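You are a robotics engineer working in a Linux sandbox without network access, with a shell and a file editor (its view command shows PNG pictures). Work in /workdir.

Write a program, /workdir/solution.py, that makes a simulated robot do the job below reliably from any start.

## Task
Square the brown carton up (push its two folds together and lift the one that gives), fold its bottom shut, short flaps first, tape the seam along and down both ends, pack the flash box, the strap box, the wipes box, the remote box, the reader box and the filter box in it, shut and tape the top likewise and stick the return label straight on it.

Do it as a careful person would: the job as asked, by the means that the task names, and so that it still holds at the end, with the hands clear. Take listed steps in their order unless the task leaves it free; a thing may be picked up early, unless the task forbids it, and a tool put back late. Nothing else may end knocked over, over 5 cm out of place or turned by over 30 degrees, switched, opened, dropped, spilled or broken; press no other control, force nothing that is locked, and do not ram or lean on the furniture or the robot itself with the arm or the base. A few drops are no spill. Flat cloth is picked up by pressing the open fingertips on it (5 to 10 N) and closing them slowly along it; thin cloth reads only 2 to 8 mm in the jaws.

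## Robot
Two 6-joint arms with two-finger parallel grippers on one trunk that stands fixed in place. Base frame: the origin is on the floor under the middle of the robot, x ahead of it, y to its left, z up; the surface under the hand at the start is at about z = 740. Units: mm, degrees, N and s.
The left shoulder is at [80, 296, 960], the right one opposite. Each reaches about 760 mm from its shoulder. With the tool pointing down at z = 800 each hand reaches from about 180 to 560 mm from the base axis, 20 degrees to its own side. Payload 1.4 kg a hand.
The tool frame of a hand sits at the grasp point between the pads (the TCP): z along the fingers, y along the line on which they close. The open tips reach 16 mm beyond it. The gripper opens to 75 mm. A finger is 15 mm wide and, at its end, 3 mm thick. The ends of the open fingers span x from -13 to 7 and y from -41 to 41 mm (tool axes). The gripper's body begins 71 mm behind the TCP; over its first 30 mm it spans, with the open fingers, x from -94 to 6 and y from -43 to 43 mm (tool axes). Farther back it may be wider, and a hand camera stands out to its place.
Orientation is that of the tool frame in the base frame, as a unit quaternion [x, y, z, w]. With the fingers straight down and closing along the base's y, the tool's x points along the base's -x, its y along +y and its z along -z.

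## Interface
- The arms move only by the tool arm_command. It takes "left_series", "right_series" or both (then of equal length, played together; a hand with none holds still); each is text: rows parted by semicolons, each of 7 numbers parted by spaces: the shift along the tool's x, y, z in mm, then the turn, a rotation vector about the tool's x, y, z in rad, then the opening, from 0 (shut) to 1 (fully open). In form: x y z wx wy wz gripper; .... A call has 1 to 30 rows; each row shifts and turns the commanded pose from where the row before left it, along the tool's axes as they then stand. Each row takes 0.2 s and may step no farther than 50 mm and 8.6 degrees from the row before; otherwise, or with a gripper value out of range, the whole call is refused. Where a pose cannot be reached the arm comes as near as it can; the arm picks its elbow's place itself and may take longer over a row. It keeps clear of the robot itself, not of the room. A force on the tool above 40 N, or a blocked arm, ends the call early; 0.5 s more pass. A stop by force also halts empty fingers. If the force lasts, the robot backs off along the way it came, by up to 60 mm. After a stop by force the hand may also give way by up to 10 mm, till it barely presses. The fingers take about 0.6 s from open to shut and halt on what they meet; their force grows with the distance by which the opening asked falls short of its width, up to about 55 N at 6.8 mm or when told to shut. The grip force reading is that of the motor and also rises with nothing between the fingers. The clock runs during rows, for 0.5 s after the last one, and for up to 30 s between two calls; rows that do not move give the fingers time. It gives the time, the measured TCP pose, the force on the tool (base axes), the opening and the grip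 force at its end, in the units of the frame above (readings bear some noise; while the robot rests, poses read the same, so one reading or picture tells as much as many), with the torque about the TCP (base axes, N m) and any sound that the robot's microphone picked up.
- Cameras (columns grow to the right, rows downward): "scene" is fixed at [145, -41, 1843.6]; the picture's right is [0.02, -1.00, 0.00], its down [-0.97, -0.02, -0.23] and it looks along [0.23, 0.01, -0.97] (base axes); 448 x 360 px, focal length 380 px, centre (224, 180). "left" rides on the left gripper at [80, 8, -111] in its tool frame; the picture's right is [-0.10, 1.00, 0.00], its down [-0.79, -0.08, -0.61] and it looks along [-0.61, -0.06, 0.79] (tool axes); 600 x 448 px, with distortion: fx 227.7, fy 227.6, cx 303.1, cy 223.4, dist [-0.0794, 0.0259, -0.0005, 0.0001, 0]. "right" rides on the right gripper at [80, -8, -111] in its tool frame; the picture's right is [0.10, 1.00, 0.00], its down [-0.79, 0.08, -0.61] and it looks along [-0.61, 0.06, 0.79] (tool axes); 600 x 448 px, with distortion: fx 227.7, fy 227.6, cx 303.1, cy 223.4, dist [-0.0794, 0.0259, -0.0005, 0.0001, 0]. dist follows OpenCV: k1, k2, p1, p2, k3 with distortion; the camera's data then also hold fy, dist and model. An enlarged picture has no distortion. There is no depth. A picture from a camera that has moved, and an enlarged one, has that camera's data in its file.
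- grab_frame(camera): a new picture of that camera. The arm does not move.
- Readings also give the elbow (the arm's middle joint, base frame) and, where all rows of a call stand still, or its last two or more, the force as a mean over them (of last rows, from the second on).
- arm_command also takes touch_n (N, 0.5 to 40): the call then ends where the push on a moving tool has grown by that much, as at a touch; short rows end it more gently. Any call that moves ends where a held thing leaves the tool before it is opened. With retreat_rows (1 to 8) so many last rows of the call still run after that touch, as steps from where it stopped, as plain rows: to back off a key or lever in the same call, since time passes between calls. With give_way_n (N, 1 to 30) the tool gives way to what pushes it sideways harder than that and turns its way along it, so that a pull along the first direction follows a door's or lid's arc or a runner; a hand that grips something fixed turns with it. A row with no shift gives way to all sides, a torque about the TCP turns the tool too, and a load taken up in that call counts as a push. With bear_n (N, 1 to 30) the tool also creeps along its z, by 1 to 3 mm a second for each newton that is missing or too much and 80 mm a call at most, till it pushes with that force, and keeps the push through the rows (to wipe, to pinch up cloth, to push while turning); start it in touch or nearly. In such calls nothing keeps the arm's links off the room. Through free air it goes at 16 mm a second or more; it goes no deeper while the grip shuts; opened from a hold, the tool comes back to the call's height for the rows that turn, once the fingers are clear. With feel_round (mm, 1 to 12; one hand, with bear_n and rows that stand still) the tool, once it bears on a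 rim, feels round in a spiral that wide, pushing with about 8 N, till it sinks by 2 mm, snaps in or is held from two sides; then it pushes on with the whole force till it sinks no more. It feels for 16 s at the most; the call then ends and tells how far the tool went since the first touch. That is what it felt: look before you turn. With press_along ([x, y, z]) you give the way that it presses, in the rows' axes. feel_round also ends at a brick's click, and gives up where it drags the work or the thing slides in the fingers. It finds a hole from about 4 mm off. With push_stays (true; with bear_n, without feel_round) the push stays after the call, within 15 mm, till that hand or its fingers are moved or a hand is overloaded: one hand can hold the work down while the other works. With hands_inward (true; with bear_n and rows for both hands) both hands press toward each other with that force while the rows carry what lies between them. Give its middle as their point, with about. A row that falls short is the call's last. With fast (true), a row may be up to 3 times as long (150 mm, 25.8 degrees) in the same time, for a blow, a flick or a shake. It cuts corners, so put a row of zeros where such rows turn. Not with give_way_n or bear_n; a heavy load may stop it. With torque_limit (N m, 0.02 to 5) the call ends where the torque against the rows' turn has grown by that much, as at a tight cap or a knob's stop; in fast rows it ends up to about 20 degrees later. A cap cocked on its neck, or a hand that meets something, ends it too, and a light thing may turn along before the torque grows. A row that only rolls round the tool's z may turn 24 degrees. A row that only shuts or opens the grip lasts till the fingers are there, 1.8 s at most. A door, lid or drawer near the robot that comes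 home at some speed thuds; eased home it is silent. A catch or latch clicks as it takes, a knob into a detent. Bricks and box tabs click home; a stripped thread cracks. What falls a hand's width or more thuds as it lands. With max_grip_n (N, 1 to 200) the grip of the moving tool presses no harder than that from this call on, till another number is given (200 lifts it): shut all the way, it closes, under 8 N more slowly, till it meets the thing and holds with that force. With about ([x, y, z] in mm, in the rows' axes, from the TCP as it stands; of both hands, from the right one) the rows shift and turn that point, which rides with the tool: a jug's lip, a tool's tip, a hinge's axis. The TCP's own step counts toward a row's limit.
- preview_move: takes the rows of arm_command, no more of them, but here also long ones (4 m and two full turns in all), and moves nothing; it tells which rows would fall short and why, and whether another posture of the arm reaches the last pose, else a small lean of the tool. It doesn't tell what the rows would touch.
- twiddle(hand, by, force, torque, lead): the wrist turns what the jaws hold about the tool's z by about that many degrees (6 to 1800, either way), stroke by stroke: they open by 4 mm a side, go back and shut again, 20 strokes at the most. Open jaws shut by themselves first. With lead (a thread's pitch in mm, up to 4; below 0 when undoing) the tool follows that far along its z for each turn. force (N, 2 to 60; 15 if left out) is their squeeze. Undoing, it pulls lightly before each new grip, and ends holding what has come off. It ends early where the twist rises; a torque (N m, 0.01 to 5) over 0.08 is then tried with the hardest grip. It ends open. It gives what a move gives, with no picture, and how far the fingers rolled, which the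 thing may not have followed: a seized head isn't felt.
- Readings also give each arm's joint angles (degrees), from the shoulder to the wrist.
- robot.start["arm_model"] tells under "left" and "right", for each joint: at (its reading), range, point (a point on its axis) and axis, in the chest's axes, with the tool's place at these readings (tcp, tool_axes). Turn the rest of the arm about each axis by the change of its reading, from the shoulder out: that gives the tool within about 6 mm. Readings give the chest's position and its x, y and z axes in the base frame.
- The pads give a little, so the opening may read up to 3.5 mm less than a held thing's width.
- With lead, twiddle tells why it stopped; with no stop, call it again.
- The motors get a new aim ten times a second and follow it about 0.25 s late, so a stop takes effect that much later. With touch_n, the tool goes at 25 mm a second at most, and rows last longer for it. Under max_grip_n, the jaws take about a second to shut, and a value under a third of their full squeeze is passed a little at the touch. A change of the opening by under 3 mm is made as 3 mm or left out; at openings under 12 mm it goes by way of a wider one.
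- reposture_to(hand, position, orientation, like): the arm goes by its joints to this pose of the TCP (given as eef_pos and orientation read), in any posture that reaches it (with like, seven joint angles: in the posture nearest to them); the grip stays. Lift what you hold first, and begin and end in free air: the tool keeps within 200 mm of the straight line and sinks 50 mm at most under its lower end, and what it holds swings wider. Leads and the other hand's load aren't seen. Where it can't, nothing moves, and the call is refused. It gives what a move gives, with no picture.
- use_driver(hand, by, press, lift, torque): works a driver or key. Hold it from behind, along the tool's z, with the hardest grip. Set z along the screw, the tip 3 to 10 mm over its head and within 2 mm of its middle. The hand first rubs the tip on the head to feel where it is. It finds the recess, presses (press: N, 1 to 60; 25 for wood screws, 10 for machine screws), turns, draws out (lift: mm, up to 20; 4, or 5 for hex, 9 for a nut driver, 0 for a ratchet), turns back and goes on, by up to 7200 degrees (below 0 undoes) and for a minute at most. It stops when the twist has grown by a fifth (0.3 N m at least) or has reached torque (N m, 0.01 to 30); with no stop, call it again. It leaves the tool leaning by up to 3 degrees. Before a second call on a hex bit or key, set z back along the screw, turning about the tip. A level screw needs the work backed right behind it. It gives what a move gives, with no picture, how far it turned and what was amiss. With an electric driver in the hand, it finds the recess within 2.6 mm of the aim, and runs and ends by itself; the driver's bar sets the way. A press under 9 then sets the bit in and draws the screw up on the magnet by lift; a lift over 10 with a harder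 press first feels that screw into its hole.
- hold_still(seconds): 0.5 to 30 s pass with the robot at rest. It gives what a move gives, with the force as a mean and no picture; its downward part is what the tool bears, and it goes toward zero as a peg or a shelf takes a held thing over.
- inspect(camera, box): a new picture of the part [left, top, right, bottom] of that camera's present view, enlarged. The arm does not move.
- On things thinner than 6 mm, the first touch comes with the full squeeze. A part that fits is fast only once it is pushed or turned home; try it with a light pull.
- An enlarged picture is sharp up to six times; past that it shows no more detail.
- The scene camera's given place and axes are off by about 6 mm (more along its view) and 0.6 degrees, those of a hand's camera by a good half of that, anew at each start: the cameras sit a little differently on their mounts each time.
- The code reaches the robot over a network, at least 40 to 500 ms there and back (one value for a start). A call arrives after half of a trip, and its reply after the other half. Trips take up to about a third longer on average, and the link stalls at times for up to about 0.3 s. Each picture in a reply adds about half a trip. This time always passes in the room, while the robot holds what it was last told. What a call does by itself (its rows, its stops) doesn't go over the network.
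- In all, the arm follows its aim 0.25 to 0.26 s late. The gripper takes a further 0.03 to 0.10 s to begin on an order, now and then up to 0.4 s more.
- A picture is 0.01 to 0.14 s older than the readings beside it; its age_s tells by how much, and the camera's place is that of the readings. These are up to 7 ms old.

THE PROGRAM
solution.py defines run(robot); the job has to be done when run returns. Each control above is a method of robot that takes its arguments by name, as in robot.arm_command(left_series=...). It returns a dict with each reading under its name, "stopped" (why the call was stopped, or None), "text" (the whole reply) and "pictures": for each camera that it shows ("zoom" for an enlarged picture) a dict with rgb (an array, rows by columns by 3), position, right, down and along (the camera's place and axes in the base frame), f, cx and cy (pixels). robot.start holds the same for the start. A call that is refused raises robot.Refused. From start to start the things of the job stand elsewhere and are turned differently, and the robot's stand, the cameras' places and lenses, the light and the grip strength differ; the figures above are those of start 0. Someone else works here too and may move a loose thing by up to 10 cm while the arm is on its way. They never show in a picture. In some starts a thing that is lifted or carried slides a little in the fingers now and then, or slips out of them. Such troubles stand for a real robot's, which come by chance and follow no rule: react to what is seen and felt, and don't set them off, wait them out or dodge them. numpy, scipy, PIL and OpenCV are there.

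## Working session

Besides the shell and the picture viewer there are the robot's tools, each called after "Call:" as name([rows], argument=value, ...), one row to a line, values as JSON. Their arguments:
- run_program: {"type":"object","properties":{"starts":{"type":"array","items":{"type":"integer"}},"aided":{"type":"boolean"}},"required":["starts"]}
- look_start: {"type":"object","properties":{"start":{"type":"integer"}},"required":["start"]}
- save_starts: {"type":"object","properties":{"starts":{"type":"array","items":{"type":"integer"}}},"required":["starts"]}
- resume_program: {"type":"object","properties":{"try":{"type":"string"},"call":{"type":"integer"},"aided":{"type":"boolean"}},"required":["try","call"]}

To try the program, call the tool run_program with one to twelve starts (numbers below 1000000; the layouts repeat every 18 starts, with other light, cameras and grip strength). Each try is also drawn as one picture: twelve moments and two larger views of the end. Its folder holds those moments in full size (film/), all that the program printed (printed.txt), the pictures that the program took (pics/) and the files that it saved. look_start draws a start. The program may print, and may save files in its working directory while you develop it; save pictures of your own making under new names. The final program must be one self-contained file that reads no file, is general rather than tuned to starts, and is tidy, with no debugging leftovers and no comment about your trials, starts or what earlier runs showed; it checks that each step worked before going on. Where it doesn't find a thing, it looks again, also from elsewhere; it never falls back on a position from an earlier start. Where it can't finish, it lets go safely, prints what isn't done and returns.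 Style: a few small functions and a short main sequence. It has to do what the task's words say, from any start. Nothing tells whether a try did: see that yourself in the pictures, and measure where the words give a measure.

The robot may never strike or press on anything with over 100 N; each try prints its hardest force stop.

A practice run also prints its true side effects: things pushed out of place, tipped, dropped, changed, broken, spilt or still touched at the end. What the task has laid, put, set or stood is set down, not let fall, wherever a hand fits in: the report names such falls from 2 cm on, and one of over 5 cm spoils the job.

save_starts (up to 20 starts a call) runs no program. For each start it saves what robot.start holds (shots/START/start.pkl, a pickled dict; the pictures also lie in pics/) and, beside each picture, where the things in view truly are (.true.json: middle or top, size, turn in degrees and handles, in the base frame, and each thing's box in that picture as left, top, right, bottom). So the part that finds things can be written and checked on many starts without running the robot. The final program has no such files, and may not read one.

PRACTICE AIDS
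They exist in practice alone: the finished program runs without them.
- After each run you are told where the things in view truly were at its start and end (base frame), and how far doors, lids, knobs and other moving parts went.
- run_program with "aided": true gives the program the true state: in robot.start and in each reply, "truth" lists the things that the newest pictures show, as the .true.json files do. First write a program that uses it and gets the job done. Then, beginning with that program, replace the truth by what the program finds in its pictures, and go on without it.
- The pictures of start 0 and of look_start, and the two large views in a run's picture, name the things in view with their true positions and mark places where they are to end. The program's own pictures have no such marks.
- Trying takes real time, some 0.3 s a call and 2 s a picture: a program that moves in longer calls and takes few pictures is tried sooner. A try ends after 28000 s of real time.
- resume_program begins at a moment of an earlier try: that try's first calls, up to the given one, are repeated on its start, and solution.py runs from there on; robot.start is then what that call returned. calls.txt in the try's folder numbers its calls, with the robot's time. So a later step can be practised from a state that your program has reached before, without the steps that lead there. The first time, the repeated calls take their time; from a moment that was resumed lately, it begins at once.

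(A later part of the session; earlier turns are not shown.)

```bash
cd /workdir; ls; wc -l src/*.py; cat dev/cfg.json; cat tools/sm; cat tools/ll; cat tools/k
```

```text
dev
pics
runs
shots
solution.py
src
start0
tools
   242 src/1_arm.py
   270 src/2_rig.py
   215 src/3_see.py
   134 src/4_things.py
    73 src/5_calib.py
   213 src/6_bench.py
   342 src/7_plans.py
   165 src/8_planner.py
   369 src/9_job.py
  2023 total
{"until":"stick_label","peeks":[],"ends":0}
#!/bin/bash
# sm RUN...: short account of each start of these runs
for r in "$@"; do for d in /workdir/runs/$(printf %03d $r)_start*; do echo "== $(basename $d) last: $(grep '^===' $d/log.txt | tail -1 | cut -c5-) | $(grep -h ^CAL $d/log.txt | cut -d' ' -f2 | xargs) rej $(grep -c '^?' $d/log.txt)"
awk '/^===/{s=$2} /^(FAIL|EXC|MOVED|LIMIT)|out of reach|stopped/{print "  after " s ": " $0}' $d/log.txt | sed 's/  */ /g; s/ q\[[^]]*\]//' | cut -c1-${W:-190} | head -${N:-8}; done; done
#!/bin/bash
# ll [start] [from-pattern] [lines]: log of the newest run
sed 's/  */ /g; s/\[ /[/g; s/ \]/]/g; s/\. / /g; s/\.\]/]/g; s/ q\[[^]]*\]/'"${Q:+&}"'/' $(/workdir/tools/last $1)/log.txt | sed -n "/${2:-.}/,\$p" | grep -vE "${V:-travel}" | cut -c1-${W:-170} | head -${3:-60}
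#!/bin/bash
cd /workdir/dev; PYTHONPATH=.:$PYTHONPATH python3 /tmp/k.py "$@"
```

```bash
cd /workdir; cat src/7_plans.py
```

```text
# ---------------------------------------------------------------- plans
# A plan gives the phases of a step for the place of a thing. A phase holds the ways of one hand or both and their
# pace; the first one is where the hands hover. A plan's numbers with defaults may be varied to suit the arms' reach.

def both(step, ways):
    """A phase for both hands, from a function that gives the ways for a side."""
    return dict(step=step, **{hand: ways(side) for hand, side in SIDE.items()})


SLIDE = 60  # how far the opened carton is shoved to the right, to make room for folding it over


def squaring(place, shear, left, right):
    """The left hand stops one fold, and the right one pushes the other against it, lifts it and folds it over."""
    def stop(y, z, push=0, down=0):
        return Way(flat.at(-10, 185 + y, TABLE + z), lean(44, left, flat.yaw), 0, flat.R @ (0, -push, -down))

    def poke(y, z, push=0, down=0, steeper=0, grip=35):
        return Way(flat.at(-10, y - 185, TABLE + z), lean(steeper - 46, right, flat.yaw), grip,
                   flat.R @ (0, push, -down), vec(6, -grip / 2, 16.5))

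    def fold(angle, push, down=0, slide=0):
        return poke(151 - slide - 150 * cos(angle), 3.5 + 150 * sin(angle), push, down, max(angle - 80, 0) / 2.5)

    wide = 62 if shear > 40 else 35
    inward, height = 150 - 150 * cos(shear), max(150 * sin(shear) - wide / 2 + 9.5, 8.3)
    flat, clear = place.moved(0, -inward / 2), inward - (wide + 10 if shear else 15)
    arc = [at for at in ((2.5, 5, 0), (5, 9, 0), (8, 17, 0), (12, 17, 0), (18, 15, 0), (30, 9, 0), (45, 6, 0),
                         (60, 4, 1), (75, 3.5, 3), (90, 3, 7), (99, 1.5, 12)) if at[0] > shear]
    return (dict(left=[stop(8, 90)], right=[poke(clear, height + 80)]),
            dict(step=10, left=[stop(7, 12), stop(7, 0), stop(7, 0, 0, 4)],
                 right=[poke(clear, 12), poke(clear, 0), poke(clear, 0, 0, 3)]),
            dict(right=[poke(y, height, grip=wide) for y in (clear, inward - 7, inward - 2, inward + 4)]),
            dict(step=6, left=[stop(1, 0, push, 4) for _, push, _ in arc], right=[fold(*at) for at in arc]),
            dict(step=8,
                 left=[stop(14, 8), stop(18, 30), stop(8, 30, 3), stop(8 - SLIDE, 30, 6), stop(8 - SLIDE, 30, 3)],
                 right=[*2 * [fold(99, 1.5, 12)], fold(99, 2, 6), fold(99, 2, 6, SLIDE), fold(100, 1.5, 12, SLIDE)]),
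            dict(left=[stop(30 - SLIDE, 45), stop(175 - SLIDE, 190)]),
            dict(step=8, right=[fold(angle, 0, down, SLIDE) for angle, down in ((110, 11), (122, 8), (136, 6))]),
            dict(step=8, right=[fold(120, 0, 3, SLIDE), fold(105, 0, 1, SLIDE), fold(97, 0, 0, SLIDE).but(12 * Z),
                                fold(90, 0, 0, SLIDE).but(55 * Z)]))


def dragging(place, end, ahead):
    """Both hands press on the flat carton and drag it to end."""
    def press(step, *stops):
        def way(side, at, z, push=0, pull=0):
            line = end.at(0, side * 120, 0) - place.at(0, side * 120, 0)
            return Way(at.at(0, side * 120, TABLE + z), lean(side * 15, ahead, at.yaw / 2), 0,
                       pull * line / max(norm(line), 20) - push * Z)

        return both(step, lambda side: [way(side, *stop) for stop in stops])

    return (press(15, (place, 90)), press(12, (place, 25)), press(6, (place, 7), (place, 7, 7)),
            press(8, *((place.toward(end, u), 7, 7, 2) for u in (.1, .4, .7, 1)), (end, 7), (end, 20)),
            press(15, (end, 90)))


Tipping = namedtuple('Tipping', 'along z far half after angle', defaults=[90])
CARRY = Tipping(0, 840, 100, 111.5, (0, 0, 0), 0)
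SHIFT = Tipping(0, 820, 80, 76.5, (0, 0, 0), 0)
STAND_UP = Tipping(-10, 840, 137, 111.5, (-25, 0, -90))
FIRST_FLIP = Tipping(0, 866, 110, 76.5, (0, 0, 0))
SECOND_FLIP = Tipping(-20, 852, 73, 76.5, (0, 0, 0))


def tipping(kind, place, end, pitch):
    """Both hands hug the carton and turn its near side up, so that it comes to stand at end.

    kind tells the grip's place along the carton and its height, how far the far side lies beyond it, half the
    carton's width, and the carton's place after the turn as seen from the grip.
    """
    def hug(step, *stops):
        return both(step, lambda side: [
            Way(at.at(0, side * (kind.half + out), z), at.R @ rot(Y, -angle) @ rot(X, -side * 27) @ DOWN, 0,
                -side * push * at.R @ Y, vec(-2, -4 * side, 14)) for at, z, angle, out, push in stops])

    start, end = place.moved(kind.along), end.moved(yaw=-kind.after[2]).moved(-kind.after[0])
    level, last = TABLE + kind.far - 2, pitch - kind.angle
    turn = [(start.toward(end, u)._replace(yaw=start.toward(end, min(2 * u, 1)).yaw),
             TABLE + 15 + (kind.z - TABLE) * cos(t) + kind.far * sin(t), pitch - t, 0, 9)
            for u, t in np.linspace((0, 0), (1, kind.angle), 7)]
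    return (hug(15, (start, kind.z + 65, pitch, 40, 0)), hug(15, (start, kind.z, pitch, 22, 0)),
            hug(5, (start, kind.z, pitch, 0, 0), (start, kind.z, pitch, 0, 9)), hug(15, *turn),
            hug(4, (end, level, last, 0, 9), (end, level, last, 0, 0), (end, level, last, 25, 0)),
            hug(15, (end, level + 55, 0, 40, 0)))


def truing(place, twist, ahead):
    """Both hands pinch the upturned carton's short flaps, which sets them twist beyond square to the long walls."""
    def pinch(up, grip):
        return both(10, lambda side: [Way(frame.at(0, side * 110, UPSIDE_DOWN + 108 + up),
                                          lean(0, ahead, frame.yaw + twist), grip, ZERO, ZERO)])

    frame = place.moved(yaw=90)
    return pinch(60, 50), pinch(0, 50), pinch(0, 0), pinch(0, 50), pinch(60, 50)


def short_flaps(place, hinge, deepest, ahead):
    """Each hand folds the short flap on its side in to its deepest angle, and draws out again."""
    frame = place.moved(yaw=90)

    def way(side, angle, off=0, out=62):
        along, normal = vec(0, -side * sin(angle), cos(angle)), vec(0, side * cos(angle), sin(angle))
        R = lean(0, np.interp(angle, (0, 60, 150), (ahead, ahead - 12, 3)), frame.yaw) @ DOWN
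        R = R @ rot(X, -side * np.interp(angle, (0, 80, 150), (45, 30, 18))) @ DOWN @ rot(Z, 90 * side)
        return Way(frame.world(vec(0, side * 110, hinge) + out * along + (1.5 + off) * normal), R, 0,
                   frame.R @ normal * (-3 if angle > 5 and not off else 0))

    return (both(15, lambda side: [way(side, 0, 35, 110)]), both(15, lambda side: [way(side, 0, 22)]),
            both(10, lambda side: [way(side, min(angle, deepest[side])) for angle in range(0, 157, 12)]),
            both(10, lambda side: [way(side, min(angle, deepest[side]), 2) for angle in (125, 105, 85)]
                 + [way(side, 90, 120)]))


def swivelling(hand, place, end, z, ahead):
    """A hand pinches the long flap on its side and drags the carton to end."""
    def pinch(at, up, grip):
        return Way(at.at(0, SIDE[hand] * 76, z + up), lean(0, ahead, at.yaw), grip, ZERO, ZERO)

    return ({hand: [pinch(place, 60, 50)]}, {hand: [pinch(place, 0, 50)], 'step': 10},
            {hand: [pinch(place, 0, 0)], 'max_grip_n': 200},
            {hand: [*(pinch(place.toward(end, k / 8), 3, 0) for k in range(9)), pinch(end, 0, 0)],
             'step': 10, 'turn': 4},
            {hand: [pinch(end, 0, 50)]}, {hand: [pinch(end, 60, 50)]})


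FOLD = 0, 5, 10, 15, 20, 25, 30, 38, 45, 60, 75, 90


def flap_way(place, side, hinge, angle, along=-15, push=0, off=0, out=56):
    """A fingertip on a long flap that stands at an angle, out from its hinge and off its face.

    The right jaws are open, so that their other finger ends against the wall, and at first they lean well away from
    the left wrist. The left tool leans ever more, to get under the tape gun's way.
    """
    normal = vec(0, side * cos(angle), sin(angle))
    point = vec(along, side * 74, hinge) + out * vec(0, -side * sin(angle), cos(angle)) + (1.5 + off) * normal
    late = np.interp(angle, (30, 75), (0, 1))
    axes, grip = ((lean(22 + 33 * late, 28 - 28 * late, place.yaw + 10 + 20 * late), 0) if side > 0
                  else (lean(18 * late - 46, 8, place.yaw), 62))
    return Way(place.world(point), axes, grip, -push * place.R @ normal, vec(-2, -side * (3 + grip / 2), 16))


def flap_pushes(start):
    """The angles of a fold with the push that each takes. A flap that has sprung back to start gives more easily."""
    return [(angle, np.interp(angle, (start, 90), (0, 6.5)) if start else 6.5) for angle in FOLD]


def flap_fold(place, side, hinge, start=0):
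    """Ways that hover beside a long flap, come up to it and fold it shut."""
    def way(angle, **more):
        return flap_way(place, side, hinge, angle, np.interp(angle, (45, 80), (-15, -15 - 18 * side)), **more)

    fold = [way(angle, push=push, out=np.interp(angle, (15, 60), (58, 58 + 3 * side)))
            for angle, push in flap_pushes(start)]
    return [way(0, off=40, out=115)], [way(0, off=22), way(0, off=2)], fold


def pin_way(place, top, along, across, push, up=0, drag=0):
    """The left fingertip on the shut flaps, leaning well to the left."""
    return Way(place.at(along, across, top + up), lean(59, 0, place.yaw + 22), 0, place.R @ (drag, 0, -push),
               vec(-2, -3, 16))


def pinning(place, hinge):
    """The left hand slides over the seam, to hold both shut flaps, and the right one leaves."""
    return (dict(step=5, left=[pin_way(place, hinge + 2, -40, *stop) for stop in ((11, 5), (-14, 3), (-14, 12))]),
            dict(right=[flap_way(place, -1, hinge, 90, 3, off=off, out=out) for off, out in ((5, 52), (90, 10))]))


def holding(place, hinge, *_):
    """The left hand comes down on flaps that are shut already."""
    return [dict(step=8, left=[pin_way(place, hinge + 2, -40, -14, *stop)]) for stop in ((0, 90), (0, 20), (12, 0))]


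def second_flap(place, hinge, start):
    """The right hand holds its long flap shut, and the carton with it, while the left one folds the other flap."""
    _, near, fold = flap_fold(place, 1, hinge, start)
    hold = [flap_hold(place, hinge, push * cos(angle)) for angle, push in flap_pushes(start)]
    return dict(step=10, left=near), dict(step=8, left=fold, right=hold), *pinning(place, hinge)


def flap_hold(place, hinge, push=0):
    return flap_way(place, -1, hinge, 90, 3).but(force=place.R @ (0, push, -14))


def bottom_flaps(place, hinge, left, right):
    """The left hand backs the empty carton up, low on its own long flap, while the right one is folded."""
    def back(push=0, off=0):
        return flap_way(place, 1, hinge, 0, push=push, off=off, out=30)

    hover, near, fold = flap_fold(place, -1, hinge, right)
    return (dict(left=flap_fold(place, 1, hinge)[0], right=hover),
            dict(step=10, left=[back(off=22), back(off=2)], right=near),
            dict(step=8, left=[back(push * cos(angle)) for angle, push in flap_pushes(right)], right=fold),
            dict(step=8, left=[back(off=10)], right=[flap_hold(place, hinge)]),
            *second_flap(place, hinge, left))


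def top_flaps(place, hinge, left, right):
    """The left hand holds the near short flap down on the boxes while the right long flap is folded."""
    def press(along, z, *force):
        return Way(place.at(along, 28, hinge + z), lean(-4, 25, place.yaw), 0, place.R @ (force or ZERO))

    if right:
        return bottom_flaps(place, hinge, left, right)
    (hover, near, fold), (beside,) = flap_fold(place, -1, hinge), flap_fold(place, 1, hinge)[0]
    return (dict(left=[press(-58, 110)], right=hover),
            dict(left=[press(-58, 60)]),
            dict(step=8, left=[press(-58, 32), press(-52, 2, 0, 0, -3), press(-50, -17, 0, 0, -13)]),
            dict(step=10, right=near),
            dict(step=8, left=(len(fold) + 1) * [press(-50, -17, 0, -4, -13)], right=fold + [flap_hold(place, hinge)]),
            dict(step=12, left=[press(-52, 7), press(-70, 120), beside.but(25 * Z), beside]),
            *second_flap(place, hinge, left))


FROM_BEHIND = Grasp(vec(50, 0, 767), lean(0, 15) @ rot(Z, 180))  # leaves the camera over the gun's head, for taping


def from_front(ahead):
    return Grasp(vec(45, 0, 767), lean(0, ahead))


def from_above(box, ahead):
    length, _, height = box_size(box)
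    return Grasp(vec(max(length / 2 - 35, 0), 0, 744 + max(height - 4, 22)), lean(0, ahead))


def picking(hand, thing, grasp, place):
    """Hovers over a thing, goes down, grips it and lifts it."""
    def ways(grip, *stops):
        return [Way(place.world(grasp.p + (-back, 0, up)), place.R @ grasp.R, grip, ZERO, ZERO) for back, up in stops]

    wide, back = np.clip(thing.freight.width + 24, 60, 75), 45 * grasp.R[0, 2]
    return ({hand: ways(wide, (back, 80))}, {hand: ways(wide, (0, 35), (0, 0)), 'step': 12},
            {hand: ways(0, (0, 0)), 'max_grip_n': thing.freight.squeeze},
            {hand: ways(0, (0, 30), (back, 90)), 'step': 12})


END = 121.5  # how far the roller's axis is from the carton's middle when it rolls on an end


def stroke(place, top, grasp, play=0):
    """Rolls tape up the far end, along the seam and down the near end, and cuts it; the left hand holds the carton.

    play tells by how much the roller lags behind its readings once it has been pushed.
    """
    def gun(along, up, steep, push=0, down=0):
        axes = place.R @ rot(Y, steep) @ rot(X, 90)
        return grasp.way(ROLLER, place.at(along, 0, top + up), axes, 0, place.R @ (push, 0, -down))

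    def over(along, up, steep, down=0):
        return gun(along - play * sin(steep), up - play * cos(steep), steep, 0, down)

    def pin(*numbers, **more):
        return pin_way(place, top, *numbers, **more)

    return (dict(left=[pin(-40, -14, 12)], right=[gun(158, 12, 78)]),
            dict(right=[gun(150, -15, 80), gun(140, -41, 82)]),
            dict(step=4, left=[pin(-40, -14, 12), pin(-40, -14, 12, drag=5)],
                 right=[gun(127, -41, 82), gun(END, -41, 82, -9)]),
            dict(step=4, left=[pin(-40, -14, 12, drag=5), *5 * [pin(-40, -14, 12)]],
                 right=[gun(END, -8, 82, -9), over(124, 16, 80), over(98, 18, 76), over(98, 11.5, 76, 7),
                        over(60, 11.5, 68, 7), over(30, 11.5, 58, 7)]),
            dict(step=10, left=[pin(-40, -14, 0, 12), pin(-20, 50, 0, 12), pin(-20, 50, 12)]),
            dict(step=4, left=5 * [pin(-20, 50, 12)] + 2 * [pin(-20, 50, 20, drag=-5)],
                 right=[over(-40, 11.5, 50, 7), over(-100, 11.5, 42, 7), over(-104, 14, 42), over(-126, 14, 40),
                        gun(-126 - play / 2, -25, 38), gun(-END, -29, 38, 9), gun(-END, -56, 38, 9)]),
            dict(turn=1.5, right=[gun(-END, -56, 52, 9)]),
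            dict(step=5, left=[pin(-20, 50, 12)], right=[gun(-140, -48, 52)]),
            dict(left=[pin(-20, 50, 0, 5), pin(-20, 110, 0, 70)], right=[gun(-150, -30, 52), gun(-150, 50, 50)]))


# a box's place across the carton's far half and the floor under it; how far the hand leans ahead to take it,
# and ahead and aside to set it down
Berth = namedtuple('Berth', 'across floor take ahead aside')
BERTHS = [Berth(28, 748, 28, 32, 17), Berth(-27, 748, 28, 32, 17), Berth(-36, 780, 14, 26, 13),
          Berth(42, 788, 14, 26, 13), Berth(31, 748, 20, 27, 17), Berth(-29, 748, 20, 27, 17)]


def box_drop(box, berth, place, grasp):
    """Lowers a box between the flaps to its berth, and leaves it there.

    The hand keeps farther ahead while its camera passes the near flap than when its body comes down to the far one.
    """
    def ways(grip):
        stops = (5, 0, 985), (6, 0, 865), (5, .3, 832), (0, 1, max(level + 12, 812)), (0, 1, level)
        return [Way(place.at(min(4 + 1.6 * ahead + early, farthest), berth.across * share, z),
                    lean(-np.sign(berth.across) * berth.aside * share, max(ahead, (z - 845) / 5), place.yaw), grip,
                    ZERO, ZERO) for early, share, z in stops]

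    length, width, height = box_size(box)
    taken, up = grasp.ahead, grasp.p[2] - 744
    ahead = np.clip(berth.ahead, taken - 8, taken + 14)
    farthest = 97 - length / 2 + grasp.p[0] - (up - height / 2) * sin(ahead - taken)
    level = berth.floor + up + 6 + length / 4 * abs(sin(ahead - taken))
    return (dict(left=ways(0)[:1]), dict(step=10, left=ways(0)[1:]), dict(left=ways(width + 8)[-1:]),
            dict(left=ways(width + 8)[-2::-1]))


def label_axes(yaw, pitch):
    """The tool pointing along yaw and down by pitch, with one finger above the other and the camera on the left."""
    return rot(Z, yaw) @ rot(Y, pitch) @ np.column_stack([Y, Z, X])


def label_pick(feeder, pitch=25):
    """Slips the jaws over the label's free end, lifts it into line with them, grips it and peels it off the feeder."""
    def ways(grip, *stops):
        return [Way(feeder.at(along, 0, z), label_axes(feeder.yaw, pitch), grip, ZERO, 17 * Z) for along, z in stops]

    pinch = vec(-22 - 18 * cos(pitch), 816 + 18 * sin(pitch))
    return (dict(right=ways(34, (-72, 890))), dict(step=10, right=ways(34, (-72, 822), (-42, 814))),
            dict(step=5, right=ways(34, pinch)), dict(right=ways(0, pinch), max_grip_n=200),
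            dict(step=8, right=ways(0, pinch + (-20, 15), pinch + (-20, 50), pinch + (-5, 130))))


LABEL_GRASP = Grasp(ZERO, label_axes(0, 0))


def label_spot(place):
    return place.moved(0, -31)


def label_stick(place, grasp=LABEL_GRASP):
    """The right hand lays the label down from its far end on, and the left one holds it and presses it on."""
    def lay(along, up, grip=0):
        return grasp.way(17 * X, spot.at(along, 0, top + up), spot.R @ rot(Y, 28), grip)

    def dab(along, across, up, push=0):
        return Way(spot.at(along, across, top + up), lean(40, 10, place.yaw), 0, -push * Z, vec(-2, -3, 16))

    spot, top = label_spot(place), UPRIGHT + 53
    dabs = [dab(along, across, *stop) for along in (44, 15, -15, -44) for across in (-20, 20)
            for stop in ((12, 0), (2, 0), (0, 8), (12, 0))]
    return (dict(right=[lay(-28, 120)], left=[dab(35, 130, 100)]), dict(step=10, right=[lay(-28, 80)]),
            dict(step=3, right=[lay(-28, 62), lay(-35, 45), lay(-43, 25), lay(-47, 6)]),
            dict(step=8, left=[dab(32, 0, 50), dab(32, 0, 2), dab(32, 0, 0, 8)]), dict(right=[lay(-47, 8, 11)]),
            dict(step=4, right=[lay(-75, 15, 11), lay(-83, 50, 11)]),
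            dict(step=8, left=[dab(32, 0, 12), *dabs, dab(-44, 40, 70)]))
```

```bash
cd /workdir; cat src/9_job.py
```

```text
# ---------------------------------------------------------------- the job

TO_FOLD, SEALED = carton(UPRIGHT, OPEN, SHUT), carton(UPRIGHT, SHUT, SHUT)
SHEARS = 0, 20, 28, 36, 48, 60, 72, 90
BOTTOM_FOLDS, TOP_FOLDS = {1: 138, -1: 138}, {1: 100, -1: 145}  # how deep the left and the right short flap can go


class Job(Planner):
    """The steps of the job. Each looks first at how things stand, so it can be begun anew."""

    def __init__(self, robot):
        super().__init__(robot)
        self.home, self.again = None, False

    def middle(self, x, yaw):
        """A place for the carton between the tray and the tape gun, at least x ahead."""
        gun = self.home or self.places[GUN.name]
        return Place(max(x, self.places['table'].x + 90), (self.places['tray'].y + gun.y) / 4, yaw)

    def flat_place(self):
        return Place(max(410, self.places['table'].x + 130), min(self.places['tray'].y - 352, 90), 0)

    def expect(self, wanted, *others, why):
        self.find(wanted, *others)
        if self.forms[wanted.name] is not wanted and self.examine(wanted, *others) is not wanted:
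            raise Failed(why)

    def form(self, usual, *others):
        """Looks at a thing before a step: it has its usual form at the first go, and any of these later on."""
        if self.again:
            return self.examine(usual, *others)
        self.find(usual)
        return usual

    def prepare(self):
        self.calibrate()
        self.survey()
        for thing in TRAY, GUN, FEEDER, FLAT:
            self.find(thing)
        for box in BOXES:
            self.places[box.name] = self.places['tray']
            self.find(box)

    def take_gun_from_front(self):
        self.take(RIGHT, [GUN], lambda place, ahead=10: picking(RIGHT, GUN, from_front(ahead), place))
        self.home = self.home or self.places[GUN.name]

    def turn_gun(self):
        """Lays the gun down so that it can be gripped from behind."""
        self.take_gun_from_front()
        place = self.places[GUN.name]
        self.blocks['work'] = [Block(self.middle(400, 0), (-150, -170, 0), (150, 170, 790)),
                               Block(self.flat_place(), (-100, -272, 0), (50, 0, 790))]
        guesses = [Place(place.x + x, place.y + y, yaw).moved(-90)
                   for x in (-50, 0, 60, 130, 220) for y in (-140, -70, 0) for yaw in (-100, -80, 70, 90)]
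        grasp, load, self.right.load = self.right.grasp, self.right.load, Load()
        park = self.station(GUN, guesses, lambda park: picking(RIGHT, GUN, FROM_BEHIND, park),
                            lambda park: picking(RIGHT, GUN, grasp, park))
        self.right.load = load
        del self.blocks['work']
        self.lay(RIGHT, park)
        self.withdraw(RIGHT)

    def return_gun(self):
        self.take_gun_from_front()
        self.lay(RIGHT, self.home)
        self.withdraw(RIGHT)
        if self.find(GUN).apart(self.home) > 30:
            raise Failed('the tape gun is not back in its place')

    def lay_out(self):
        """Drags the flat carton to a place that suits the squaring, unless it lies well."""
        place = self.places['carton']
        if self.suit(FLAT, self.opening, place)[0] > 3:
            end = self.station(FLAT, [self.flat_place()], self.opening,
                               lambda end, ahead=20: dragging(place, end, ahead))
            self.do(*self.approach([FLAT], lambda place, ahead=20: dragging(place, end, ahead)))
            self.note(FLAT, end)
            self.withdraw()
            if self.find(FLAT).apart(end) > 45:
                raise Failed('the carton has not followed')

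    def shear(self):
        return next(shear for shear in SHEARS if lying(shear) is self.forms['carton'])

    def opening(self, place, left=10, right=26):
        return squaring(place, self.shear(), left, right)

    def square(self):
        forms = [lying(shear) for shear in SHEARS]
        if self.form(*forms) is FLAT:
            self.lay_out()
        if self.forms['carton'] is not lying():
            near, *rest, back = self.approach([self.forms['carton']], self.opening)
            rise = self.right.point(self.right.aim.at)[2] - TABLE - 1.3
            self.steer(RIGHT, [way.but(rise * Z) for way in near[RIGHT]], Z, 1 + self.shear() / 4)
            self.do(*rest)
            self.wait(2)
            self.do(back)
            self.note(lying(), Place(*self.right.point()[:2], self.places['carton'].yaw).moved(10, 110))
            self.withdraw()
            self.expect(*forms[::-1], why='the carton has not stayed square')

    def tip(self, kind, thing, after, guess, pitch, *plans):
        """Turns the carton by a quarter, to a place that suits the next plans."""
        if self.form(thing, after) is not thing:
            return
        place = self.places['carton']
        end = self.station(after, [guess], lambda end, pitch=pitch: tipping(kind, place, end, pitch), *plans)
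        self.do(*self.approach([thing], lambda place, pitch=pitch: tipping(kind, place, end, pitch)))
        self.note(after, end)
        self.withdraw()
        self.expect(after, thing, why='the carton has not turned')

    def fold_short_flaps(self, height, lower, deepest):
        forms = [carton(height, upper, lower) for upper in (HALF_SHUT, OPEN)]
        fold, back = self.approach(forms, lambda place, ahead=20: short_flaps(place, height + 46.5, deepest, ahead))
        self.do(fold)
        self.wait(12)
        self.do(back)
        self.withdraw()
        self.expect(*forms, why='the short flaps are not folded')

    def swivel(self, hand, thing, guess, *plans):
        """Drags the carton by a long flap to a place that suits the next plans."""
        z = thing.solids[0][1][2] - 16
        place = self.find(thing)
        roomy = thing._replace(solids=[*thing.solids, ((0, -30, 0), (170, 30, 900))]) if hand == LEFT else thing
        end = self.station(roomy, [guess], lambda end, ahead=45: swivelling(hand, place, end, z, ahead), *plans)
        if place.apart(end) < 20:
            return
        shut, *rest = self.approach([thing], lambda place, ahead=45: swivelling(hand, place, end, z, ahead))
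        self.do(shut)
        if self.arms[hand].width < 1.2:
            raise Failed('the flap is not in the jaws')
        self.do(*rest)
        self.note(thing, end)
        self.withdraw()
        if self.find(thing).apart(end) > 45:
            raise Failed('the carton has not followed')

    def shut_long_flaps(self, height, lower, plan):
        """Folds the long flaps, however they stand, and leaves the left hand on them."""
        stands, hinge = (HALF_SHUT, SHUT, *AJAR), height + 50.5
        upright, shut, *_ = forms = [carton(height, upper, lower) for upper in stands]
        form = self.form(*forms)
        left, _, right, _ = next(stand for stand, each in zip(stands, forms) if each is form)
        if form is upright:
            self.swivel(LEFT, upright, self.middle(450, -22), lambda place: plan(place, hinge, 0, 0),
                        lambda place: stroke(place, hinge + 2, FROM_BEHIND))
        elif form is shut:
            plan = holding
        for phase in self.approach([form], lambda place: plan(place, hinge, left, right)):
            self.do(phase)
            bearing = [arm for arm in self.arms.values() if arm.aim.force[2] < -10 and arm.aim.p[2] > hinge]
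            if any(abs(arm.point(arm.aim.at)[2] - hinge) > 14 for arm in bearing):
                raise Failed('the long flaps do not shut')
        self.note(shut, self.places['carton'])

    def seal(self, height, lower, plan):
        """Shuts the long flaps and tapes the seam."""
        shut = carton(height, SHUT, lower)
        self.shut_long_flaps(height, lower, plan)
        self.take(RIGHT, [GUN], lambda place: picking(RIGHT, GUN, FROM_BEHIND, place), [RIGHT])
        place = self.find(shut, near=[LEFT], free=())
        self.travel(RIGHT, *stroke(place, height + 52.5, self.right.grasp)[0][RIGHT])
        self.check_grasp(RIGHT)
        self.heard = ''
        self.do(*stroke(place, height + 52.5, self.right.grasp)[:3])
        play = np.clip(END - 4 - place.local(self.right.point(self.right.aim.at))[0], 0, 25)
        self.do(*stroke(place, height + 52.5, self.right.grasp, play)[3:])
        strips = [strip.count('rip') for strip in self.heard.split('snap')]
        self.attempt(Job.lay_gun)
        if max(strips[:-1], default=0) < 14:
            raise Failed('the tape has not gone on in one strip')
        self.expect(shut, carton(height, AJAR[0], lower), why='the tape does not hold')

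    def lay_gun(self):
        self.withdraw(LEFT)
        if self.right.held:
            self.lay(RIGHT, self.places[GUN.name])
        self.withdraw(RIGHT)

    def in_carton(self, forms):
        """Tells whether a box was last over the carton and is not to be seen beside it."""
        (room,), place = self.blocks['carton'], self.places['carton']
        if room.distance(self.places[forms[0].name].at(0, 0, UPRIGHT)) > 30:
            return False
        view = self.view(around(room.corners(), 130))
        beside = [guess for guess in self.guesses(forms[0], view, place, 240)
                  if room.distance(guess.at(0, 0, UPRIGHT)) > 10]
        found = self.spot(forms, [view], beside)
        if found:
            self.note(*found)
        else:
            self.forget(forms[0].name)
        return not found

    def take_box(self, forms, berth):
        box = forms[0]
        self.take(LEFT, forms, lambda place, ahead=berth.take: picking(LEFT, box, from_above(box, ahead), place))

    def take_box_anew(self, berth):
        """Sets the held box on a free place at the tray's far end, where the hand can lean more, and takes it again."""
        box, tray = self.left.held, self.places['tray'].facing(0)
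        others = [block for other in BOXES for block in self.blocks.get(other.name, ())]
        free = [spot for spot in (tray.moved(100, -42), tray.moved(100, 42))
                if all(block.distance(spot.at(x, 0, TABLE + 10)) > 45 for block in others for x in (-10, 30))]
        if free:
            self.lay(LEFT, min(free, key=self.places[box.name].apart))
            self.withdraw(LEFT)
            self.take_box([box], berth)

    def pack(self, number):
        box, berth = BOXES[number], BERTHS[number]
        forms = [box, on_its_side(box)] if self.again else [box]
        if self.in_carton(forms):
            return
        self.take_box(forms, berth)
        if self.left.grasp.ahead < 7:
            self.take_box_anew(berth)
        self.hover(box_drop(self.left.held, berth, self.places['carton'], self.left.grasp)[0])
        self.check_grasp(LEFT)
        place = self.find(TO_FOLD, near=[LEFT], free=[RIGHT])
        hover, lower, let_go, back = box_drop(self.left.held, berth, place, self.left.grasp)
        self.do(hover, lower)
        self.wait()
        if self.left.point(ZERO)[2] > self.left.aim.tcp[2] + 17:
            self.do(dict(left=[way.but(grip=0) for way in back[LEFT]]))
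            raise Failed(f'the {box.name} does not go down')
        self.left.carry()
        self.places[box.name] = place
        self.do(let_go, back)
        self.withdraw()
        if not self.in_carton(forms):
            raise Failed(f'the {box.name} is not in the carton')

    def shift(self):
        self.blocks['home'] = [Block(self.home, *solid) for solid in GUN.solids]
        self.tip(SHIFT, SEALED, SEALED, self.middle(410, 25), 25, lambda place: label_stick(place))
        self.forget('home')

    def take_label(self):
        for phase in self.approach([FEEDER], label_pick):
            self.move(**phase)
        if self.right.width < .15 and self.stays(FEEDER.name, ()):
            raise Failed('the label is still on its feeder')
        self.right.carry(HELD_LABEL, LABEL_GRASP)

    def stick_label(self):
        if self.right.held:
            self.hover(label_stick(self.find(SEALED, free=[LEFT]), self.right.grasp)[0])
            self.check_grasp(RIGHT, [LEFT])
            *lay, press = label_stick(self.find(SEALED, near=[LEFT], free=[LEFT]), self.right.grasp)
            self.hover(lay[0])
            self.right.carry()
            self.do(*lay)
            self.withdraw(RIGHT)
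            self.do(press)
            self.withdraw()
        spot = self.note(STUCK_LABEL, label_spot(self.find(SEALED)))
        if self.find(STUCK_LABEL).apart(spot) > 25:
            raise Failed('the label is not straight on the carton')

    def stand_up(self):
        def hug(place, pitch=64):
            return tipping(STAND_UP, place, place.moved(yaw=-90), pitch)[:3]

        if self.suit(lying(), hug, self.find(lying()))[0] > 2:
            self.tip(CARRY, lying(), lying(), self.middle(400, 0), 25, hug)
        self.tip(STAND_UP, lying(), carton(UPSIDE_DOWN), self.middle(330, -90), 62,
                 lambda place, ahead=20: short_flaps(place, UPSIDE_DOWN + 46.5, BOTTOM_FOLDS, ahead))

    def standing_shear(self):
        """The angle between the walls of the upturned carton."""
        def model(x, y, yaw, shear):
            return placed(carton(UPSIDE_DOWN, shear=shear).shape, x, y, yaw)

        start = vec(*self.find(carton(UPSIDE_DOWN)), 90)
        return fit([self.view(around(points_of(model(*start)), 30))], model, start, (4, 4, 2, 4), 3)[3]

    def true_up(self):
        """Takes the skew out of the upturned carton, in which the short flaps would jam."""
        twist = 0
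        for _ in range(4):
            shear = self.standing_shear()
            if abs(shear - 90) <= 3.5:
                return
            twist += (90 - shear) / 2
            self.do(*self.approach([carton(UPSIDE_DOWN, shear=shear)],
                                   lambda place, ahead=45: truing(place, twist, ahead)))
            self.withdraw()
        raise Failed('the carton is out of square')

    def shut_bottom(self):
        self.fold_short_flaps(UPSIDE_DOWN, OPEN, BOTTOM_FOLDS)

    def tape_bottom(self):
        self.seal(UPSIDE_DOWN, OPEN, bottom_flaps)

    def flip_once(self):
        self.tip(FIRST_FLIP, carton(UPSIDE_DOWN, SHUT), ON_END, self.middle(405, 0), 69,
                 lambda place, pitch=64: tipping(SECOND_FLIP, place, place, pitch))

    def flip_again(self):
        self.tip(SECOND_FLIP, ON_END, TO_FOLD, self.middle(400, 0), 64,
                 lambda place: [phase for box, berth in zip(BOXES[:4], BERTHS)
                                for phase in box_drop(box, berth, place, from_above(box, 20))[:2]])

    def turn_between(self):
        self.swivel(RIGHT, TO_FOLD, self.middle(385, 90),
                    lambda place: box_drop(BOXES[4], BERTHS[4], place.moved(yaw=-180), from_above(BOXES[4], 20)),
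                    lambda place, ahead=20: short_flaps(place.moved(yaw=-180), UPRIGHT + 46.5, TOP_FOLDS, ahead))
        self.note(TO_FOLD, self.places['carton'].moved(yaw=-180))

    def shut_top(self):
        self.fold_short_flaps(UPRIGHT, SHUT, TOP_FOLDS)

    def tape_top(self):
        self.seal(UPRIGHT, SHUT, top_flaps)

    def give_up(self):
        """Sets down what the hands hold, the label on its feeder."""
        self.recover()
        if self.right.held:
            *_, (above,), (held,), peel = (phase[RIGHT] for phase in label_pick(self.places[FEEDER.name]))
            self.travel(RIGHT, peel[-1])
            self.right.carry()
            self.go(RIGHT, held, above, above.but(-40 * above.R[:, 2]))
            self.withdraw()

    def attempt(self, step, *arguments):
        """Does a step, and begins it anew a few times if it fails."""
        for tries_left in range(3, -1, -1):
            self.again = tries_left < 3
            try:
                if self.again:
                    self.recover()
                return step(self, *arguments)
            except (Failed, self.robot.Refused):
                if not tries_left:
                    raise


STEPS = [('find the things', Job.prepare), ('lay the tape gun ready', Job.turn_gun),
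         ('square the carton up', Job.square), ('stand it on its top', Job.stand_up),
         ('set its walls square', Job.true_up), ('fold the short bottom flaps', Job.shut_bottom),
         ('shut and tape the bottom', Job.tape_bottom),
         ('tip the carton on its end', Job.flip_once), ('stand it upright', Job.flip_again),
         *((f'pack the {box.name}', Job.pack, k) for k, box in enumerate(BOXES[:4])),
         ('turn the carton for packing', Job.turn_between),
         *((f'pack the {box.name}', Job.pack, k) for k, box in enumerate(BOXES[4:], 4)),
         ('fold the short top flaps', Job.shut_top), ('shut and tape the top', Job.tape_top),
         ('set the carton ready for the label', Job.shift), ('put the tape gun back', Job.return_gun),
         ('peel the label off', Job.take_label), ('stick the label on', Job.stick_label)]


def run(robot):
    job = Job(robot)
    for number, (_, *step) in enumerate(STEPS):
        try:
            job.attempt(*step)
        except (Failed, robot.Refused) as error:
            with contextlib.suppress(Failed, robot.Refused):
                job.attempt(Job.give_up)
            print(f'Stopped, as {error}. Not done:', ', '.join(name for name, *_ in STEPS[number:]))
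            return
```

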